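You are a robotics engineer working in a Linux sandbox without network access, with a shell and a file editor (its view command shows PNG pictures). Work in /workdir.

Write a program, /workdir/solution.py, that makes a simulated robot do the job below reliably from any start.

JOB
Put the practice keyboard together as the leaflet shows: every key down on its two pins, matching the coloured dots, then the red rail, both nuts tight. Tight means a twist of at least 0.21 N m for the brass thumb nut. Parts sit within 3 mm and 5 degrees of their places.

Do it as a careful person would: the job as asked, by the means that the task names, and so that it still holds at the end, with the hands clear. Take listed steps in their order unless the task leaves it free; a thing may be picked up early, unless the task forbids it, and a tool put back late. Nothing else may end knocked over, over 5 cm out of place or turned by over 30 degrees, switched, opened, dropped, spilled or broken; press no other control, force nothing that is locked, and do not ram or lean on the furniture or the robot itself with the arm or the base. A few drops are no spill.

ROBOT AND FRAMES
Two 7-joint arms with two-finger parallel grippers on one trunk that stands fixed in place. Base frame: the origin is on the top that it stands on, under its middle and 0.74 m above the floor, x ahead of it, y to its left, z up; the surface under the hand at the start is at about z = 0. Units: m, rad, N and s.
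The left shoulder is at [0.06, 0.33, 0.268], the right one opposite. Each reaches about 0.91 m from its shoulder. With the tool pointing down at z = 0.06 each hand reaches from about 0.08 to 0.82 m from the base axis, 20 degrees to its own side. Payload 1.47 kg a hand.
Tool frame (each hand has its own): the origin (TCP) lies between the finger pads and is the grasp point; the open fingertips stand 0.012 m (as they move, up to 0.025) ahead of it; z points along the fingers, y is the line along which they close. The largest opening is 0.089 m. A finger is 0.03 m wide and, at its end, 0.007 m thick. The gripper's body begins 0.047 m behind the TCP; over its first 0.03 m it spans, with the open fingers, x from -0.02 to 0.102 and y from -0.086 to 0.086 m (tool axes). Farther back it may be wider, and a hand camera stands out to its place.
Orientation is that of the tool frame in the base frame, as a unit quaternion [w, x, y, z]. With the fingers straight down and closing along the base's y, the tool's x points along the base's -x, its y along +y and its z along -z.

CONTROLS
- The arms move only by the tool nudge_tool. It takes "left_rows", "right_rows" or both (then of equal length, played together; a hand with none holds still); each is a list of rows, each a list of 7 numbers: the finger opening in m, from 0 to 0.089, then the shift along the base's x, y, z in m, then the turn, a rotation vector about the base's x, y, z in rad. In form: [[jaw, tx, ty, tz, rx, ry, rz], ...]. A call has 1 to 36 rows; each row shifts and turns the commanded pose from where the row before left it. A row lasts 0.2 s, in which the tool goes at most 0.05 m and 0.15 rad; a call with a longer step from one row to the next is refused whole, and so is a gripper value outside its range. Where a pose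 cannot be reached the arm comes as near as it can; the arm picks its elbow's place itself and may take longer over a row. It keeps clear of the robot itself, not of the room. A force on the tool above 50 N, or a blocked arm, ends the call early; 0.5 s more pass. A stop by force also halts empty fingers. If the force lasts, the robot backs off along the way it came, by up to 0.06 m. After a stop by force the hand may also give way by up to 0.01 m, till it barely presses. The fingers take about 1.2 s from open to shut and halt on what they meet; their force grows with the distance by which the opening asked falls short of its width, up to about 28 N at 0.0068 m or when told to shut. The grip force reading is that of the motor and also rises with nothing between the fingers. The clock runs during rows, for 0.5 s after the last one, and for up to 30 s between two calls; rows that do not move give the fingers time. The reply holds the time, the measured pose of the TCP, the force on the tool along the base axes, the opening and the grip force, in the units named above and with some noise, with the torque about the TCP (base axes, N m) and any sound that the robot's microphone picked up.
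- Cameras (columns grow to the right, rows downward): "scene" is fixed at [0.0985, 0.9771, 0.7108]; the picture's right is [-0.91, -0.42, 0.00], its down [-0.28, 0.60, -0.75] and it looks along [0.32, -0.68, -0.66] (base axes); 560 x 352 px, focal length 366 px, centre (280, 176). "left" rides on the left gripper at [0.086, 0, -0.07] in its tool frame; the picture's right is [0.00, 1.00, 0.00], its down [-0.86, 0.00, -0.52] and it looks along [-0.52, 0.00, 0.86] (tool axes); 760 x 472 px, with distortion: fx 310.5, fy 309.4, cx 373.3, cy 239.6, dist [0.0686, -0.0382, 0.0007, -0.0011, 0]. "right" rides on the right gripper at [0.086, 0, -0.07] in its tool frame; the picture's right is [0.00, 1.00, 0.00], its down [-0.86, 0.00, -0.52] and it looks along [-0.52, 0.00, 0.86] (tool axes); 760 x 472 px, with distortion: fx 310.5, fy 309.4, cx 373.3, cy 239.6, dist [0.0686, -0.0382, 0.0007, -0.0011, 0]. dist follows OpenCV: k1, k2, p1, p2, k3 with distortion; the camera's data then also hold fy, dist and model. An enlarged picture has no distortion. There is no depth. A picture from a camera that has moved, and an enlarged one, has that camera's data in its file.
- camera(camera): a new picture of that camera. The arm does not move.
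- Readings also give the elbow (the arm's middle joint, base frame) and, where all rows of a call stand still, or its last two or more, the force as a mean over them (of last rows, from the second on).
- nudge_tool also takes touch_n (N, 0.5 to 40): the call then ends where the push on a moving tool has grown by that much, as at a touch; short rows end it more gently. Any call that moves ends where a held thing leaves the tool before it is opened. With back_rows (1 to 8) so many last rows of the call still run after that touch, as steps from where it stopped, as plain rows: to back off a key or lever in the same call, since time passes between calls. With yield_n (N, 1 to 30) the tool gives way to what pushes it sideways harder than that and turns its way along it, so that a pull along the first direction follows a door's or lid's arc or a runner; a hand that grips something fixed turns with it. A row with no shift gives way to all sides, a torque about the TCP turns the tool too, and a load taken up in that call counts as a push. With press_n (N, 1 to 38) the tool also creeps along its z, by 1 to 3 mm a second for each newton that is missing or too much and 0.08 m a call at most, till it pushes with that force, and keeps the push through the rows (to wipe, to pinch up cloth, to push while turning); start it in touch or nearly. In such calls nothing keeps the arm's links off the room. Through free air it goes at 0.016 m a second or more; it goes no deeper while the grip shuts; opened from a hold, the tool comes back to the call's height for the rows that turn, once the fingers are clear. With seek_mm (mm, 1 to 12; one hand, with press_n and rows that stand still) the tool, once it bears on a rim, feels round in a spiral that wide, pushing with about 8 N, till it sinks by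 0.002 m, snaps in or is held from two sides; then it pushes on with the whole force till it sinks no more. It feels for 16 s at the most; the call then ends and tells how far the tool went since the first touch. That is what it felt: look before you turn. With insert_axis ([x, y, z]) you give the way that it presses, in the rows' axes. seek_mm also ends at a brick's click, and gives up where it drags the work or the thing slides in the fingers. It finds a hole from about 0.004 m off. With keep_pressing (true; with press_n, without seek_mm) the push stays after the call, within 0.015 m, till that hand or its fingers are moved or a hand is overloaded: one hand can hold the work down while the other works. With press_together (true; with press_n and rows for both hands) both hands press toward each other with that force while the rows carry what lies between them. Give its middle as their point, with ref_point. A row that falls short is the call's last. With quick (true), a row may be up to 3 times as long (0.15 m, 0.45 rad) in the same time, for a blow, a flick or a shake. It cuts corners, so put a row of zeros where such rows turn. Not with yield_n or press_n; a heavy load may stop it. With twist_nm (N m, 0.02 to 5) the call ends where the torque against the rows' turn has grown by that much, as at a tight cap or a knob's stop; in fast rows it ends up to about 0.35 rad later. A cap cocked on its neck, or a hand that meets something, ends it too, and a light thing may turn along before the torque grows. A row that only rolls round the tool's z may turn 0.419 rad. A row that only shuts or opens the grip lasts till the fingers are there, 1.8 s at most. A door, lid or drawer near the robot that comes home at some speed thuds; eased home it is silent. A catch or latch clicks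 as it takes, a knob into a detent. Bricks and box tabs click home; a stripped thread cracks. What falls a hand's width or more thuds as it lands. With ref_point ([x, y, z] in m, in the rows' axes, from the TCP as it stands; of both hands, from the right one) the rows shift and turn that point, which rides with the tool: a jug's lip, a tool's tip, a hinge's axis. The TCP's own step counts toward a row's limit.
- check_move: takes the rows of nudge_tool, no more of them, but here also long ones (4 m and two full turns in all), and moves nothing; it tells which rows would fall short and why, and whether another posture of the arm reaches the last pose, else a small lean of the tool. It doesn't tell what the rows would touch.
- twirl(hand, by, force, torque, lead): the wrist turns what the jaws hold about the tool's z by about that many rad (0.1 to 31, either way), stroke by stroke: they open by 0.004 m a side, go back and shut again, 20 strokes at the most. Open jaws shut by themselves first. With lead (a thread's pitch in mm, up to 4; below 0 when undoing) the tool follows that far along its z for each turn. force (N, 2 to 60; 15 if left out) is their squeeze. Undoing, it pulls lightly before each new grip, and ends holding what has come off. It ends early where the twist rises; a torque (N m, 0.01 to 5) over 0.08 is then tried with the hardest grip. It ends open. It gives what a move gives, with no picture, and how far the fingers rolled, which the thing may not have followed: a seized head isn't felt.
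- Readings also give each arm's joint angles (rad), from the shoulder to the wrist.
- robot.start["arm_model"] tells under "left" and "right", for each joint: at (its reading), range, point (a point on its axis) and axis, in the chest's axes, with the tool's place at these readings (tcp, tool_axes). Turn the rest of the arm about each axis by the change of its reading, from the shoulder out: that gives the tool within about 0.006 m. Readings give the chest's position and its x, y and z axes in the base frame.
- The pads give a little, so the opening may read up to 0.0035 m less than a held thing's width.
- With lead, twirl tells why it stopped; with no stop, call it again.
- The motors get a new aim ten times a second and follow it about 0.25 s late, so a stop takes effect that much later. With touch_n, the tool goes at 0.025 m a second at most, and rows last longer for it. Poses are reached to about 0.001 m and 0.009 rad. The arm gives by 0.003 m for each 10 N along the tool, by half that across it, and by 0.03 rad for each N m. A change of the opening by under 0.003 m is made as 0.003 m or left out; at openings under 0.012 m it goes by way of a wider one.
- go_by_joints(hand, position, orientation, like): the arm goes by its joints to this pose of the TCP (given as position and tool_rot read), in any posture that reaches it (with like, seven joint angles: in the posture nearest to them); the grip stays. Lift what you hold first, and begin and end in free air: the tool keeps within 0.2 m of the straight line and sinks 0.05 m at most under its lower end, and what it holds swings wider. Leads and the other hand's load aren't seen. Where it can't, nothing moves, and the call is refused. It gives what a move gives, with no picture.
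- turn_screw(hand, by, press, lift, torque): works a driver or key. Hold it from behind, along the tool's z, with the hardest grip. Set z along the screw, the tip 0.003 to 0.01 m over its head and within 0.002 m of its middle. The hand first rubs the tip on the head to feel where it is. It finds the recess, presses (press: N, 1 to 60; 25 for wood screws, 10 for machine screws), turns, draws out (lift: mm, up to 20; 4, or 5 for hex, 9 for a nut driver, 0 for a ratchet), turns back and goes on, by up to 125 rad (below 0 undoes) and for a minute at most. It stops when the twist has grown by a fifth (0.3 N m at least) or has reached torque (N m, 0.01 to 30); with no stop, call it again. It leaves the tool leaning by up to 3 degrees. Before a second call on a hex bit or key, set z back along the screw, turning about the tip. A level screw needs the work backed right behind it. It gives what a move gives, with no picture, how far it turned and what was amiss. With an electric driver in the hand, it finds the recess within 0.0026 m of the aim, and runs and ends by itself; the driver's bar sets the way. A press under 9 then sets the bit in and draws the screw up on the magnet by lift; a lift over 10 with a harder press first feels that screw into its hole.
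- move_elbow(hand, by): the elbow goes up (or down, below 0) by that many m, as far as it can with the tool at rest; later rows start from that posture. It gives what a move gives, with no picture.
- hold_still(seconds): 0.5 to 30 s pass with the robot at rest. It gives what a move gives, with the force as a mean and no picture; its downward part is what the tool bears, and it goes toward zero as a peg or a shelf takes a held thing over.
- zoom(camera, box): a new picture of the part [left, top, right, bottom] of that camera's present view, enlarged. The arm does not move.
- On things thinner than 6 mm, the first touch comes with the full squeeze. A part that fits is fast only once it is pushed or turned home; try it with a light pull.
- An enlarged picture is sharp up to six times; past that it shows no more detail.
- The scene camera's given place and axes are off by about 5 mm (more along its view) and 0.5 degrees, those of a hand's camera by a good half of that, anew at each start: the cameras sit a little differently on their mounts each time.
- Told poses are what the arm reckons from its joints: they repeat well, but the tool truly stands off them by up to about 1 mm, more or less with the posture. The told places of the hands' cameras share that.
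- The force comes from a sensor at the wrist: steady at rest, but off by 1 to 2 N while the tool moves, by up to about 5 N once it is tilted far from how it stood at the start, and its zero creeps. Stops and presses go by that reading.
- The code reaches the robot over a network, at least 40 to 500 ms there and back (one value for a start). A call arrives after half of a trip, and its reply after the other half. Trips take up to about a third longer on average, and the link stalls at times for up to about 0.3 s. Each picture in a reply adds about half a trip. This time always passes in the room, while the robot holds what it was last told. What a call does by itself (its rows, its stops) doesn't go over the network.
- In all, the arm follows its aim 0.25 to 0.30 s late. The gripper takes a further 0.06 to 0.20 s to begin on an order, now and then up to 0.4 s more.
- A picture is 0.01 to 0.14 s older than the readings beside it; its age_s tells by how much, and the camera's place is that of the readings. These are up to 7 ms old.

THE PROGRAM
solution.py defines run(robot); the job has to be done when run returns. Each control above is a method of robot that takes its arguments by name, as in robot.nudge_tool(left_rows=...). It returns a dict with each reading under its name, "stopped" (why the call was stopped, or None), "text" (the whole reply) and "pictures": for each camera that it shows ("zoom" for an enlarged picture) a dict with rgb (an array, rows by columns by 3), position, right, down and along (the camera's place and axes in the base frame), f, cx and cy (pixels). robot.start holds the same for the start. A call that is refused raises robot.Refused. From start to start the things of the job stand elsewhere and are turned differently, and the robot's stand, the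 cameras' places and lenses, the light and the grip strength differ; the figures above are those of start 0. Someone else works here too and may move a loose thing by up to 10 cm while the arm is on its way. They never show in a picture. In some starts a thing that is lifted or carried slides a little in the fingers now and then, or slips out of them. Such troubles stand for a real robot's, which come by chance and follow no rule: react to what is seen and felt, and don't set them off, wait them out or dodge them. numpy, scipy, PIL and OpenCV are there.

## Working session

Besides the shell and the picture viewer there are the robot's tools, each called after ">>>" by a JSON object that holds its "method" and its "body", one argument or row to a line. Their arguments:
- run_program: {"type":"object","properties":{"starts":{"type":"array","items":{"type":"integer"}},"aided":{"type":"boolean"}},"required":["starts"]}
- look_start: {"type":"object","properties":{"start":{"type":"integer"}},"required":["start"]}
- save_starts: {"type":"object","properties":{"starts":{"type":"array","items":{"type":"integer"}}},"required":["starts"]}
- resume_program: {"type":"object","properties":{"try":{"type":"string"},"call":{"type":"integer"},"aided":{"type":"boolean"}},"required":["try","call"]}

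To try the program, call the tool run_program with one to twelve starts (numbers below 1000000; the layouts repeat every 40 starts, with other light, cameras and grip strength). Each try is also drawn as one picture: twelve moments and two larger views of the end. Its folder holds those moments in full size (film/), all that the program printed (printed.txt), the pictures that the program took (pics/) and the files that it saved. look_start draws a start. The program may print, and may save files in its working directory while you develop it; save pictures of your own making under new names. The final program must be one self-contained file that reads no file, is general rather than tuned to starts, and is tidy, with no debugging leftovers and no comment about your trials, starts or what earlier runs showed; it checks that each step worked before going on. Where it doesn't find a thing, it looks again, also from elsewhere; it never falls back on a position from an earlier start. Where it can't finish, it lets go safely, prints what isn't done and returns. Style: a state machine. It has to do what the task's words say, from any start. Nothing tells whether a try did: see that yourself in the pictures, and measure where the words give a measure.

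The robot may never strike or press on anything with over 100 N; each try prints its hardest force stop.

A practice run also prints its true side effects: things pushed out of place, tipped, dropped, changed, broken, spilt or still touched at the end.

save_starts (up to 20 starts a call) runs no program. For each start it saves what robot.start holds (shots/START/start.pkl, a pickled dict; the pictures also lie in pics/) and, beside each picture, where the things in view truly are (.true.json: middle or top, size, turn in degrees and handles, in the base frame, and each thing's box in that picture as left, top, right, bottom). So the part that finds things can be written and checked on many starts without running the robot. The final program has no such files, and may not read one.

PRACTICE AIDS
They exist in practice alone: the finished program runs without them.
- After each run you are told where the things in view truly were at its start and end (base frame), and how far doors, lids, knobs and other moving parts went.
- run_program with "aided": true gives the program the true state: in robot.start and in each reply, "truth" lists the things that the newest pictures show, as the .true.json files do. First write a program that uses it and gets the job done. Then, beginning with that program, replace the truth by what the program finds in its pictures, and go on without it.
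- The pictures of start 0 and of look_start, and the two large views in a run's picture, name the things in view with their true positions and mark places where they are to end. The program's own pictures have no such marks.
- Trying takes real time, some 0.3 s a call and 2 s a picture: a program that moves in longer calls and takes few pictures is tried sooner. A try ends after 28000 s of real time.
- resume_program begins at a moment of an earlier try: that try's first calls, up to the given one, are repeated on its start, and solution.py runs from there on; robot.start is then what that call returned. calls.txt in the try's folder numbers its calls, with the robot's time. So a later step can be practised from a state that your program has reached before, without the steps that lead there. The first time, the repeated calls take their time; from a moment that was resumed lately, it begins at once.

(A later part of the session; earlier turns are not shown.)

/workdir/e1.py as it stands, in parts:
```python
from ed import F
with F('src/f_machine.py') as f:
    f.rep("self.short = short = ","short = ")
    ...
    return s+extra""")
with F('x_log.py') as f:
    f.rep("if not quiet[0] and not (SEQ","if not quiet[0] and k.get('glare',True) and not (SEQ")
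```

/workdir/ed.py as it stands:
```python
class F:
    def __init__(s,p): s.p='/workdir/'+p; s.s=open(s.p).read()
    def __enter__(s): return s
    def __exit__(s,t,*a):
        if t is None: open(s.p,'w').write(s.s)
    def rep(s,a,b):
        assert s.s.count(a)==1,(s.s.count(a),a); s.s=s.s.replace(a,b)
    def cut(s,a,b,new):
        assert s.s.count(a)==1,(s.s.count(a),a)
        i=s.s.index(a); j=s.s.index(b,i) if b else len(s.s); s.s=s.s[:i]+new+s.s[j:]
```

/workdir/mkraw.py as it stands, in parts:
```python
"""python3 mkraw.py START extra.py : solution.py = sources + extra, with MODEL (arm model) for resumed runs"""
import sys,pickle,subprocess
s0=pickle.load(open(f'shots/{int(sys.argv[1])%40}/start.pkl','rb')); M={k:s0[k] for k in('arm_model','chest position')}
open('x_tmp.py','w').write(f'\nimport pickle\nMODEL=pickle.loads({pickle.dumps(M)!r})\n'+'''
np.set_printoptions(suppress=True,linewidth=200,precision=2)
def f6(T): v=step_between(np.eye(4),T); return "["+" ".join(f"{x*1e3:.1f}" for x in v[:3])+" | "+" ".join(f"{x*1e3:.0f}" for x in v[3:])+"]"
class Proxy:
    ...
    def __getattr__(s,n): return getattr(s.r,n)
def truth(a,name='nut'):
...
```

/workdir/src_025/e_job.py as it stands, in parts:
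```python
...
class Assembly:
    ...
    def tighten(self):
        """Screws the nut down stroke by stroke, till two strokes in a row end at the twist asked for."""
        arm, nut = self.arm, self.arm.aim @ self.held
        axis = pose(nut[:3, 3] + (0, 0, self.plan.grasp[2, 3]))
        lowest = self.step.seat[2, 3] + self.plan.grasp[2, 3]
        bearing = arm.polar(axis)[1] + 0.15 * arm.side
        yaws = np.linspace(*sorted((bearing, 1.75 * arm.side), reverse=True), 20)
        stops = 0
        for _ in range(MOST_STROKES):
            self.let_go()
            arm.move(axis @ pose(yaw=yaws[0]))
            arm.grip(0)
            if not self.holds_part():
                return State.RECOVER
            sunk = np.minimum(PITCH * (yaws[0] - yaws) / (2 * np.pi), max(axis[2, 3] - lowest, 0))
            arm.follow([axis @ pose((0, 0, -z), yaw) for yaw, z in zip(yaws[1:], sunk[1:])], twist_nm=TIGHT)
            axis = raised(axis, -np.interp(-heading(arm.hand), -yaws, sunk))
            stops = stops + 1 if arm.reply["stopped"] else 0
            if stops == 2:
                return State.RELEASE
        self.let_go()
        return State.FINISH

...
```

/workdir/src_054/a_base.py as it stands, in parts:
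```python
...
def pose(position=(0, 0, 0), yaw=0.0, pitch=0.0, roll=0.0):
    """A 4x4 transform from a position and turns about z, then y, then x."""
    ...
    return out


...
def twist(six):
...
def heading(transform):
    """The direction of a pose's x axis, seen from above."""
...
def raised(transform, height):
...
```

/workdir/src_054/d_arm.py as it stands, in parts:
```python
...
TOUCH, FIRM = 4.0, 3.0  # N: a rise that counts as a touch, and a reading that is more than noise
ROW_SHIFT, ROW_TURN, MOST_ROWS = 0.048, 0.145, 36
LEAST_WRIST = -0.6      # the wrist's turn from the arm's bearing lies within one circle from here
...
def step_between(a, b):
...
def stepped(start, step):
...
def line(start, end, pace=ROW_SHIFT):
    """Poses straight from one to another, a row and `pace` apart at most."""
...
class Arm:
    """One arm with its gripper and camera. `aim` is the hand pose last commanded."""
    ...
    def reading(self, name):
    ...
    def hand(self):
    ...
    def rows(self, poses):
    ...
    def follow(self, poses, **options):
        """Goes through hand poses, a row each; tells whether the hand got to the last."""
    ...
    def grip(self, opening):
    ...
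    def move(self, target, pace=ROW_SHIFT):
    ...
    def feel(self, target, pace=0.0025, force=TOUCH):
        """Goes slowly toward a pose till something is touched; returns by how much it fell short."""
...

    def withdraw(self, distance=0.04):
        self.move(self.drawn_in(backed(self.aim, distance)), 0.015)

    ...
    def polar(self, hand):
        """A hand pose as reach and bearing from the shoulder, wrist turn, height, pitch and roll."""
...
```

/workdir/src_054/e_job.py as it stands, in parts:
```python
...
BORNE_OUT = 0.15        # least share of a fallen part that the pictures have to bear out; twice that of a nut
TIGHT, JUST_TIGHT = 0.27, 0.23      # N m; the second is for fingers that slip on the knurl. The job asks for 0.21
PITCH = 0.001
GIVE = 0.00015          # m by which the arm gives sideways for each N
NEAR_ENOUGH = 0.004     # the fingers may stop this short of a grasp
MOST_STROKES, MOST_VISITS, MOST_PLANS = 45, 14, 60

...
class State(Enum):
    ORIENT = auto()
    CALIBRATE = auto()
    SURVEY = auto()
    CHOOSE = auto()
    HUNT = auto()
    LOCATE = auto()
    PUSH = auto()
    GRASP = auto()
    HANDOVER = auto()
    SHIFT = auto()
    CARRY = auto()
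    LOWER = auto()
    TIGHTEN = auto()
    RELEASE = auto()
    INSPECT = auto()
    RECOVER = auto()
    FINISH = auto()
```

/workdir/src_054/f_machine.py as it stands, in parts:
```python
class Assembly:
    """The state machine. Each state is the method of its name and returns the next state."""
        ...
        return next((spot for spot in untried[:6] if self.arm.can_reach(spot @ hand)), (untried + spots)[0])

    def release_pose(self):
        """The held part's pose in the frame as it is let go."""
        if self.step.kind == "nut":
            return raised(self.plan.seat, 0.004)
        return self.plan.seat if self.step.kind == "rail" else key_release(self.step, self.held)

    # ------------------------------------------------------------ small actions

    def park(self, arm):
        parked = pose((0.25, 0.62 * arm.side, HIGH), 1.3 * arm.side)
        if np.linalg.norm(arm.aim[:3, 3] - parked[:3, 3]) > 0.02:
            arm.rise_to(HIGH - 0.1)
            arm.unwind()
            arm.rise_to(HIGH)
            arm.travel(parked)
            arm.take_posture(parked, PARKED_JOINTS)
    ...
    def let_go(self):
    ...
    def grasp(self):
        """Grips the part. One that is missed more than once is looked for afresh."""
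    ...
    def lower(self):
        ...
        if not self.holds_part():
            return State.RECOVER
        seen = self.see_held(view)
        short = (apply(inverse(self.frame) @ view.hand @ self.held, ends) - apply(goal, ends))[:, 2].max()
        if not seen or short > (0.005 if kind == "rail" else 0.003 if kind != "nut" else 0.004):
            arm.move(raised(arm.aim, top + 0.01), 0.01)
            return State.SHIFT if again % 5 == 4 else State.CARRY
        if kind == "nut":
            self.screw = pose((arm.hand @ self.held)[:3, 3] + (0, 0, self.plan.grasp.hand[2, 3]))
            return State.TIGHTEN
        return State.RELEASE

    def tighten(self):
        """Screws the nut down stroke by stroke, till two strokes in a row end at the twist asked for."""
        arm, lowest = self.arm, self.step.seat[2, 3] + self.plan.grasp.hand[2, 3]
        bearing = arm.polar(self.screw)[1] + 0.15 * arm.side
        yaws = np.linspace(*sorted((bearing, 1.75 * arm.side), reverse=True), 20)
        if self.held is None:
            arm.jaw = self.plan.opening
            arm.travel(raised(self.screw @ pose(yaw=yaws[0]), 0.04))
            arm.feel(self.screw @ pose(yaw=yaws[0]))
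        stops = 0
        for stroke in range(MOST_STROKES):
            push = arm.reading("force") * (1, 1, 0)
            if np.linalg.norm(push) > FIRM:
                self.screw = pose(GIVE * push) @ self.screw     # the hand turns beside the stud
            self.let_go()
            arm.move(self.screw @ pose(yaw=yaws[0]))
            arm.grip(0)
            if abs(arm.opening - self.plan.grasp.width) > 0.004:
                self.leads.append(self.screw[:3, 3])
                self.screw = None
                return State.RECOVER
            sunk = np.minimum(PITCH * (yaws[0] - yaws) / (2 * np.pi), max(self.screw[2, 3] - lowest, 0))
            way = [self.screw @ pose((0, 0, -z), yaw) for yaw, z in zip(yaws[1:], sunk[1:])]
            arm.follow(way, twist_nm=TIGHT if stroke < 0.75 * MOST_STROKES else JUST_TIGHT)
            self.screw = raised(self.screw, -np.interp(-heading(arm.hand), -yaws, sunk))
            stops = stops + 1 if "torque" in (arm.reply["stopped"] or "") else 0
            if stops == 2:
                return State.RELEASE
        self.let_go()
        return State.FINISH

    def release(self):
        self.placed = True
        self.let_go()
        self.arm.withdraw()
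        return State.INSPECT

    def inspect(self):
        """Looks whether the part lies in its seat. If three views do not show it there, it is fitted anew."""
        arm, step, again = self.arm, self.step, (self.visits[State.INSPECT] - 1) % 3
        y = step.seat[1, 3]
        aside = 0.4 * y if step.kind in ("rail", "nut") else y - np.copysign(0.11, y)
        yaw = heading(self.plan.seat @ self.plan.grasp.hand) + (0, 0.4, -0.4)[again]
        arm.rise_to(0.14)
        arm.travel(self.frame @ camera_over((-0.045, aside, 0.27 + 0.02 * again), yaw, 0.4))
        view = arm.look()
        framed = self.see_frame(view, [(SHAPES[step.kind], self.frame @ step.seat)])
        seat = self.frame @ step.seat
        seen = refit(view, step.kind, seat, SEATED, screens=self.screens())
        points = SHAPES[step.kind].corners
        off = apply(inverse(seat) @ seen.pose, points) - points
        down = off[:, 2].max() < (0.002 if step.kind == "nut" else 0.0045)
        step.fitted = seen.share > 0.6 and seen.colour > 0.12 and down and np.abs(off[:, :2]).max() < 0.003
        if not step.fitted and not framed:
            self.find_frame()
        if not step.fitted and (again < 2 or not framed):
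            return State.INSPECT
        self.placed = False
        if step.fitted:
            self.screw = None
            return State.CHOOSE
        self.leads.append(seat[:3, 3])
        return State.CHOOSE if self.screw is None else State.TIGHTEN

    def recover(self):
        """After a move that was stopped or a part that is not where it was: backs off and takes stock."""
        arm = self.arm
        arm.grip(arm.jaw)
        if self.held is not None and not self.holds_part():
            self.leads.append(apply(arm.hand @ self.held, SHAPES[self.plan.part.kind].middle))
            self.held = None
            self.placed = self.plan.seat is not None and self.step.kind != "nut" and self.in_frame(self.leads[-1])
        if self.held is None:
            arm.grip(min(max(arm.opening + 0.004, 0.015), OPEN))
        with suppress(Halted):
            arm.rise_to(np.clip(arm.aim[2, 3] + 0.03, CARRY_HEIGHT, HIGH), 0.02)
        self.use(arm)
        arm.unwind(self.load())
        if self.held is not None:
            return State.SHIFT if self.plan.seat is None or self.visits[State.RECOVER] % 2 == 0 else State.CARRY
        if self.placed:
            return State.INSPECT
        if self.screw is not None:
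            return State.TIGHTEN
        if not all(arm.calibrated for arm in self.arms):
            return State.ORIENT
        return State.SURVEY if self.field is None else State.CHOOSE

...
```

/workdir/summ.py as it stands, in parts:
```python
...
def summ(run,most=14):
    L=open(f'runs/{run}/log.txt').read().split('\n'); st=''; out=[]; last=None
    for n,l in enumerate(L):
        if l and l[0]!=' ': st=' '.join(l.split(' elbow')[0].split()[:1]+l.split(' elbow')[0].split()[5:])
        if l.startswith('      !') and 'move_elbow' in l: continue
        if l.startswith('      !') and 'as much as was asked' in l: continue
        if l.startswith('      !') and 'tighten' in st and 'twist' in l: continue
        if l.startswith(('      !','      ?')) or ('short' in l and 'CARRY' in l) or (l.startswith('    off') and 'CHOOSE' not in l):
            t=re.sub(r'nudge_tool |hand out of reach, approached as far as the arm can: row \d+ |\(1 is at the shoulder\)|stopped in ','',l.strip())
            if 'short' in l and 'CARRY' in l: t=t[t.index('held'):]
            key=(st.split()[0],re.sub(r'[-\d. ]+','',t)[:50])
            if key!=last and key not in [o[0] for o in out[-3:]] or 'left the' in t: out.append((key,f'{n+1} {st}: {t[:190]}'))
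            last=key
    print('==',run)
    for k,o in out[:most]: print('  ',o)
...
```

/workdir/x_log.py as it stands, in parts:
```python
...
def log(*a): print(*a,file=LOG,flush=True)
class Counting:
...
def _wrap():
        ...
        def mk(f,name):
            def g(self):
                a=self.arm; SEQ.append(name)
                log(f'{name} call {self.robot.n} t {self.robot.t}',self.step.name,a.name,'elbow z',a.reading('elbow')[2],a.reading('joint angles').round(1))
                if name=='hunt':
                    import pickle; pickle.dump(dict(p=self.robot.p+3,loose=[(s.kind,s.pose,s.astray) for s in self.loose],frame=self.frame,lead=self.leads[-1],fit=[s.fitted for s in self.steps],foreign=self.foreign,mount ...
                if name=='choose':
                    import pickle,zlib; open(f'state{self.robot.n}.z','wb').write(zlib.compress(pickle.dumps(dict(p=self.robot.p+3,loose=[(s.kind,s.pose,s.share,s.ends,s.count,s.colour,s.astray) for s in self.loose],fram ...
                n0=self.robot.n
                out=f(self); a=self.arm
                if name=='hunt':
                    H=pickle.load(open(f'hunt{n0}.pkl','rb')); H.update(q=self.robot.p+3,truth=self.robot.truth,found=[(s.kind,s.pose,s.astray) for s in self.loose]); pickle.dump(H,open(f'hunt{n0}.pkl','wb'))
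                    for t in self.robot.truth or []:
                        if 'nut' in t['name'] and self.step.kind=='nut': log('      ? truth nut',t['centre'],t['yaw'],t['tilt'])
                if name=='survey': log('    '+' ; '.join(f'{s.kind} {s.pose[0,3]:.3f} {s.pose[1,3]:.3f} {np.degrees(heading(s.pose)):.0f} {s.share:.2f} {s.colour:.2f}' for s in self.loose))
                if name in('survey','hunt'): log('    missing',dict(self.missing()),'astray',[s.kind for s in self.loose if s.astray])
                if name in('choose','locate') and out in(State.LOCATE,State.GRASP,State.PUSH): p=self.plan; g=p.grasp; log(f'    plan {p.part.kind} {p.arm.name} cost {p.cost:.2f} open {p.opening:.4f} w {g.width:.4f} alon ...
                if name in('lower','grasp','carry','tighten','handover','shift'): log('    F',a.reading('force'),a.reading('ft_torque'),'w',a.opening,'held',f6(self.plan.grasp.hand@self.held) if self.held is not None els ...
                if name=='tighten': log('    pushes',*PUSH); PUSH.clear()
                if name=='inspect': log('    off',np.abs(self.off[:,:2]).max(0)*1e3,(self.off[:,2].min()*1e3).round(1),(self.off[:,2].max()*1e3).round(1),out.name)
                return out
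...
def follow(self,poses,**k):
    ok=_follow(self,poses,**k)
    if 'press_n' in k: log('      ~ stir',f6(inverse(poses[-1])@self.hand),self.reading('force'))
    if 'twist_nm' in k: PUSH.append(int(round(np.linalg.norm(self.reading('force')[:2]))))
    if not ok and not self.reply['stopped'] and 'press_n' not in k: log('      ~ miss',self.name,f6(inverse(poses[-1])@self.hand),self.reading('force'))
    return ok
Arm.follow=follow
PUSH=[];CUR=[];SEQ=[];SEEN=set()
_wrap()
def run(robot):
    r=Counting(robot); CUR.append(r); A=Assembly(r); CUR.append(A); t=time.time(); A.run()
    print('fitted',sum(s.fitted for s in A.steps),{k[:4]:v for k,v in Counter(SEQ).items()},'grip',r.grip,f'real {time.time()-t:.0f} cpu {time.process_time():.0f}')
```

```bash
cd /workdir
python3 - <<'EOF'
from ed import F
with F('src/d_arm.py') as f:
    f.rep('''ROW_SHIFT, ROW_TURN, MOST_ROWS''','''PRESS = 39.0            # N with which the fingertips bear on a thing to turn it
GIVE = 0.00015          # m by which the arm gives sideways for each N; along the tool it gives twice that or more
ROW_SHIFT, ROW_TURN, MOST_ROWS''')
    f.rep('''    def withdraw(self, distance=0.04):''','''    def wring(self, enough):
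        """Bears down on what the fingertips touch and turns it clockwise; tells whether it came to hold a twist.

        The arm gives under the load, so each step also keeps the hand level and over its spot.
        """
        spot, unloaded = self.hand[:3, 3], self.reading("ft_torque")[2]
        for _ in range(14):
            force, off = self.reading("force"), step_between(pose(spot, heading(self.hand)), self.hand)
            if self.reply["stopped"] and force[2] > 2 * TOUCH or np.linalg.norm(off[:3]) > 0.005:
                break
            if self.reading("ft_torque")[2] - unloaded + np.cross(off[:3], force)[2] > enough:
                return True
            deeper, turn = 2.5 * GIVE * min(PRESS - force[2], 12), 0.15 * (force[2] > 0.8 * PRESS)
            step = np.r_[GIVE * force[:2] - 0.3 * off[:2], -deeper, -off[3:5], -turn]
            self.follow([stepped(self.aim, step * k / 3) for k in (1, 2, 3)])
        return False

    def withdraw(self, distance=0.04):''')
with F('src/e_job.py') as f:
    f.rep('''TIGHT, JUST_TIGHT = 0.27, 0.23      # N m; the second is for fingers that slip on the knurl. The job asks for 0.21
''','''TIGHT, JUST_TIGHT = 0.26, 0.23      # N m; the second is for fingertips that slip. The job asks for 0.21
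''')
    f.rep('''GIVE = 0.00015          # m by which the arm gives sideways for each N
''','')
    f.rep('MOST_STROKES, MOST_VISITS, MOST_PLANS = 45, 14, 60','MOST_STROKES, MOST_VISITS, MOST_PLANS = 30, 14, 60')
    f.rep('''    TIGHTEN = auto()
''','''    SPIN = auto()
    TIGHTEN = auto()
''')
with F('src/f_machine.py') as f:
    f.rep('''self.plan.grasp.hand[2, 3]))
            return State.TIGHTEN''','''self.plan.grasp.hand[2, 3]))
            return State.SPIN''')
    f.rep('''    def tighten(self):
        """Screws the nut down stroke by stroke, till two strokes in a row end at the twist asked for."""
        arm, lowest = self.arm, self.step.seat[2, 3] + self.plan.grasp.hand[2, 3]
        bearing = arm.polar(self.screw)[1] + 0.15 * arm.side
        yaws = np.linspace(*sorted((bearing, 1.75 * arm.side), reverse=True), 20)
''','''    def spin(self):
        """Screws the nut down stroke by stroke, till the twist rises in two strokes in a row."""
        arm, lowest, yaws = self.arm, self.step.seat[2, 3] + self.plan.grasp.hand[2, 3], self.stroke_yaws()
''')
    f.rep('for stroke in range(MOST_STROKES):','for _ in range(MOST_STROKES):')
    f.rep('twist_nm=TIGHT if stroke < 0.75 * MOST_STROKES else JUST_TIGHT)','twist_nm=TIGHT)')
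    f.rep('''            if stops == 2:
                return State.RELEASE
        self.let_go()
        return State.FINISH
''','''            if stops == 2:
                break
        self.let_go()
        return State.TIGHTEN

    def tighten(self):
        """Gives the nut its last turn with the fingertips pressed on its wheel, and measures the twist that it holds.

        In a grip on the knurl the twist reads unsteadily, and weak fingers slip before the nut is tight.
        """
        arm, again = self.arm, self.visits[State.TIGHTEN] - 1
        start = self.screw @ pose(yaw=self.stroke_yaws()[0])
        arm.move(raised(arm.aim, 0.02), 0.01)
        arm.jaw = 0.012
        arm.move(raised(start, 0.02))
        touched = arm.feel(raised(start, 0.005), 0.001) > 0.003
        tight = touched and arm.wring(TIGHT if again < 2 else JUST_TIGHT)
        arm.move(raised(self.screw, 0.02) @ pose(yaw=heading(arm.hand)), 0.003)
        return State.RELEASE if tight else State.SPIN if again < 4 else State.FINISH
''')
    f.rep('return State.CHOOSE if self.screw is None else State.TIGHTEN','return State.CHOOSE if self.screw is None else State.SPIN')
    f.rep('''        if self.screw is not None:
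            return State.TIGHTEN''','''        if self.screw is not None:
            return State.SPIN''')
    f.rep('''    # ------------------------------------------------------------ small actions
''','''    def stroke_yaws(self):
        """The hand's headings through one clockwise stroke on the nut."""
        bearing = self.arm.polar(self.screw)[1] + 0.15 * self.arm.side
        return np.linspace(*sorted((bearing, 1.75 * self.arm.side), reverse=True), 20)

    # ------------------------------------------------------------ small actions
''')
with F('x_log.py') as f:
    f.rep("if name=='tighten': log('    pushes'","if name=='spin': log('    pushes'")
    f.rep("'carry','tighten','handover'","'carry','spin','handover'")
    f.rep("Arm.follow=follow\n","""Arm.follow=follow
_wring=Arm.wring
def wring(self,enough):
    def nut(): return [(t['yaw'],t['centre']) for t in self.robot.r.camera(camera=self.name).get('truth',[]) if 'nut' in t['name']]
    spot=self.hand[:3,3]; z=self.reading('ft_torque')[2]; rows=[]; n0=nut(); f0=self.follow
    def f(*a,**k):
        out=f0(*a,**k); F=self.reading('force'); rows.append(f"{F[2]:.0f}/{np.hypot(*F[:2]):.0f}/{1e3*np.linalg.norm((self.hand[:3,3]-spot)[:2]):.1f}:{100*(self.reading('ft_torque')[2]-z):.0f}"); return out
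    self.follow=f; out=_wring(self,enough); del self.follow
    log('    wring',self.name,out,*rows,n0,nut()); return out
Arm.wring=wring
""")
EOF
sed -i "s/and 'tighten' in st and 'twist' in l/and 'spin' in st and ('twist' in l or 'torque' in l)/" summ.py
awk 'length>120' src/*.py; grep -n "TIGHTEN\|SPIN" src/*.py; ls runs/054_start132/state*.z | sort -V | tail -3; cat x_stop1.py
```

```text
src/e_job.py:245:    SPIN = auto()
src/e_job.py:246:    TIGHTEN = auto()
src/f_machine.py:618:            return State.SPIN
src/f_machine.py:648:        return State.TIGHTEN
src/f_machine.py:655:        arm, again = self.arm, self.visits[State.TIGHTEN] - 1
src/f_machine.py:663:        return State.RELEASE if tight else State.SPIN if again < 4 else State.FINISH
src/f_machine.py:696:        return State.CHOOSE if self.screw is None else State.SPIN
src/f_machine.py:717:            return State.SPIN
runs/054_start132/state590.z
runs/054_start132/state600.z
runs/054_start132/state690.z

_choose=Assembly.choose; N0=[]
def choose(self):
    n=sum(s.fitted for s in self.steps); N0.append(n)
    return State.FINISH if n>N0[0] else _choose(self)
Assembly.choose=choose
```

```bash
cd /workdir && python3 - <<'EOF'
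from ed import F
with F('src/d_arm.py') as f:
    f.rep('''        for _ in range(14):
            force, off = self.reading("force"), step_between(pose(spot, heading(self.hand)), self.hand)
            if self.reply["stopped"] and force[2] > 2 * TOUCH or np.linalg.norm(off[:3]) > 0.005:
                break
''','''        for _ in range(15):
            force, off = self.reading("force"), step_between(pose(spot, heading(self.hand)), self.hand)
''')
    f.rep('''for k in (1, 2, 3)])
        return False''','''for k in (1, 2, 3)])
            if self.reply["stopped"] or np.linalg.norm(self.hand[:3, 3] - spot) > 0.005:
                break
        return False''')
with F('src/f_machine.py') as f:
    f.rep('''        touched = arm.feel(raised(start, 0.005), 0.001) > 0.003
        tight = touched and arm.wring(''','''        arm.feel(raised(start, 0.003), 0.001)
        tight = arm.reply["stopped"] and arm.wring(''')
EOF
grep -o 'grip [0-9.]*' runs/04*/printed.txt runs/054*/printed.txt runs/03*/printed.txt | awk '$2<26 && $2>1' | sed 's/runs.//;s/.printed.txt//' | tr '\n' ';'
cat x_log.py > x_press.py; cat >> x_press.py <<'EOF'
def run(robot):
    r=Counting(Proxy(robot)); CUR.append(r); A=Assembly(r); CUR.append(A)
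    a=A.arm=A.arms[1]; A.step=A.steps[-2]; A.screw=pose(a.hand[:3,3]); y0=heading(a.hand); a.grip(.034)
    for undo in (0,12,45):
        a.jaw=.034; a.move(raised(A.screw,.02)@pose(yaw=y0)); a.move(A.screw@pose(yaw=y0))
        print(truth(a)); A.visits[State.TIGHTEN]=1; print(A.tighten(),truth(a))
        a.jaw=.012; a.move(raised(A.screw,.02)@pose(yaw=y0))
        a.feel(raised(A.screw,.003)@pose(yaw=y0),.001); a.follow([a.aim]*3,press_n=38); a.follow(line(a.aim,a.aim@pose(yaw=.8)),press_n=38); a.aim=a.hand
        a.follow(line(a.aim,raised(a.aim,.03),.004)); a.follow([a.aim],touch_n=1)
        break
    print(open('log.txt').read())
EOF
python3 mkraw.py 132 x_press.py
```

```text
044_start73:grip 22.6;044_start77:grip 23.7;046_start121:grip 24.9;046_start122:grip 20.9;046_start125:grip 21.9;046_start131:grip 22.6;046_start139:grip 23.7;046_start149:grip 20.7;047_start126:grip 22.7;047_start132:grip 21.0;047_start134:grip 25.7;047_start136:grip 24.8;054_start132:grip 20.6;034_start46:grip 21.6;034_start53:grip 25.9;034_start56:grip 24.8;034_start61:grip 25.7;036_start40:grip 20.7;036_start56:grip 24.8;036_start71:grip 25.8;
```

>>> {"method": "resume_program", "body": {
  "try": "054_start132",
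  "call": 571,
  "aided": true
}}

```text
start 132: the program ran to its end; ended at 1375 s after 26 calls; force stops 1, the hardest at 50 N; side effects: none; picture: runs/061_start132/film.png
truly, at the start (base frame, m): key frame middle [0.371, -0.104, 0.042], turned -88.0 degrees; white c key middle [0.368, -0.423, 0.011], turned -93.0 degrees; white d key middle [0.39, 0.13, 0.011], turned -90.0 degrees; white e key middle [0.465, -0.262, 0.011], turned -94.0 degrees; white f key middle [0.194, -0.548, 0.011], turned -95.0 degrees; white g key middle [0.378, 0.05, 0.011], turned -91.0 degrees; white a key middle [0.351, -0.371, 0.011], turned -88.0 degrees; white b key middle [0.379, 0.343, 0.011], turned -101.0 degrees; white top c key middle [0.39, 0.215, 0.011], turned -90.0 degrees; black key middle [0.132, 0.125, 0.017], turned -96.0 degrees; black key middle [0.416, 0.173, 0.017], turned -90.0 degrees; black key middle [0.391, 0.267, 0.017], turned -91.0 degrees; black key middle [0.424, -0.319, 0.017], turned -95.0 degrees; black key middle [0.287, -0.481, 0.017], turned -89.0 degrees; key stop rail middle [0.141, -0.069, 0.007], turned -83.0 degrees; brass thumb nut middle [0.154, 0.22, 0.008], turned -37.0 degrees
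truly, at the end (base frame, m): key frame middle [0.371, -0.104, 0.042], turned -88.0 degrees; white c key middle [0.374, -0.022, 0.042], turned -88.0 degrees; white d key middle [0.374, -0.045, 0.042], turned -88.0 degrees; white e key middle [0.374, -0.069, 0.042], turned -88.0 degrees; white f key middle [0.376, -0.093, 0.042], turned -88.0 degrees; white g key middle [0.377, -0.116, 0.042], turned -88.0 degrees; white a key middle [0.377, -0.139, 0.042], turned -88.0 degrees; white b key middle [0.379, -0.163, 0.042], turned -88.0 degrees; white top c key middle [0.38, -0.186, 0.042], turned -88.0 degrees; black key middle [0.4, -0.058, 0.048], turned -88.0 degrees; black key middle [0.403, -0.153, 0.048], turned -87.0 degrees; black key middle [0.402, -0.127, 0.048], turned -88.0 degrees; black key middle [0.398, -0.03, 0.048], turned -88.0 degrees; black key middle [0.401, -0.1, 0.048], turned -88.0 degrees; key stop rail middle [0.45, -0.102, 0.064], turned 92.0 degrees; brass thumb nut middle [0.447, 0.003, 0.079], turned 145.0 degrees
([0.447, 0.003, 0.079], 139.0)
State.RELEASE ([0.447, 0.003, 0.079], 136.0)
tighten call 6 t 1342.7 thumb nut 1 right elbow z 0.533 [ 0.7  0.3  0.   2.1 -0.   0.8 -2.9]
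      ! 9 nudge_tool stopped in row 6 (right hand): the force on the tool changed by as much as was asked [] [0.45 0.   0.11]
      ~ miss right [0.4 0.3 4.4 | -4 1 8] [-3.1 -1.3  7.4]
      ~ miss right [1.0 0.3 8.9 | -4 -5 4] [-5.2 -3.2 15.7]
      ~ miss right [2.1 0.8 13.4 | -9 -8 4] [-7.2 -4.9 22.2]
      ~ miss right [3.4 0.9 17.9 | -10 -12 4] [-9.  -6.5 30.3]
      ~ miss right [5.1 0.7 21.2 | -5 -17 2] [-7.4 -5.6 34. ]
      ~ miss right [6.9 2.4 23.3 | -3 -21 14] [-4.  -3.5 34.6]
    wring right True 7/3/0.6:2 16/6/0.5:1 22/9/0.9:-1 30/11/0.6:2 34/9/0.4:2 35/5/1.2:28 [(139.0, [0.447, 0.003, 0.079])] [(136.0, [0.447, 0.003, 0.079])]
      ! 19 nudge_tool stopped in row 7 (right hand): the force on the tool changed by as much as was asked [] [0.45 0.   0.11]
      ~ stir [0.6 1.5 -0.1 | -6 -0 0] [-17.6 -11.9  39.3]
      ! 21 nudge_tool stopped in row 4 (right hand): the force on the tool passed its limit at 50 N (the readings are from after the [] [0.45 0.01 0.11]
      ~ stir [2.6 -1.4 0.2 | -2 3 -515] [-0.7  0.3  0.6]
```

```bash
cd /workdir && python3 - <<'EOF'
from ed import F
with F('src/d_arm.py') as f:
    f.rep('''turns it clockwise; tells whether it came to hold a twist.
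''','''turns it clockwise, till it has twice held a twist at rest.
''')
    f.rep('''        The arm gives under the load, so each step also keeps the hand level and over its spot.
''','''        Tells whether it has. The arm gives under the load, so each step also keeps the hand level and over its spot.
''')
    f.rep('''spot, unloaded = self.hand[:3, 3], self.reading("ft_torque")[2]''','''spot, unloaded, held = self.hand[:3, 3], self.reading("ft_torque")[2], 0''')
    f.rep('''            if self.reading("ft_torque")[2] - unloaded + np.cross(off[:3], force)[2] > enough:
                return True
''','''            held += self.reading("ft_torque")[2] - unloaded + np.cross(off[:3], force)[2] > enough
            if held == 2:
                return True
''')
    f.rep("np.r_[GIVE * force[:2] - 0.3 * off[:2]","np.r_[2 * GIVE * force[:2] - 0.5 * off[:2]")
with F('x_log.py') as f:
    f.rep("and 'press_n' not in k: log('      ~ miss'","and 'press_n' not in k and 'follow' not in self.__dict__: log('      ~ miss'")
EOF
awk 'length>120' src/*.py; grep -n -A19 'def wring' src/d_arm.py; python3 dev.py x_log.py; rm -rf runs/047*/pics runs/047*/film
```

```text
138:    def wring(self, enough):
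139-        """Bears down on what the fingertips touch and turns it clockwise, till it has twice held a twist at rest.
140-
141-        Tells whether it has. The arm gives under the load, so each step also keeps the hand level and over its spot.
142-        """
143-        spot, unloaded, held = self.hand[:3, 3], self.reading("ft_torque")[2], 0
144-        for _ in range(15):
145-            force, off = self.reading("force"), step_between(pose(spot, heading(self.hand)), self.hand)
146-            held += self.reading("ft_torque")[2] - unloaded + np.cross(off[:3], force)[2] > enough
147-            if held == 2:
148-                return True
149-            deeper, turn = 2.5 * GIVE * min(PRESS - force[2], 12), 0.15 * (force[2] > 0.8 * PRESS)
150-            step = np.r_[2 * GIVE * force[:2] - 0.5 * off[:2], -deeper, -off[3:5], -turn]
151-            self.follow([stepped(self.aim, step * k / 3) for k in (1, 2, 3)])
152-            if self.reply["stopped"] or np.linalg.norm(self.hand[:3, 3] - spot) > 0.005:
153-                break
154-        return False
155-
156-    def withdraw(self, distance=0.04):
157-        self.move(self.drawn_in(backed(self.aim, distance)), 0.015)
```

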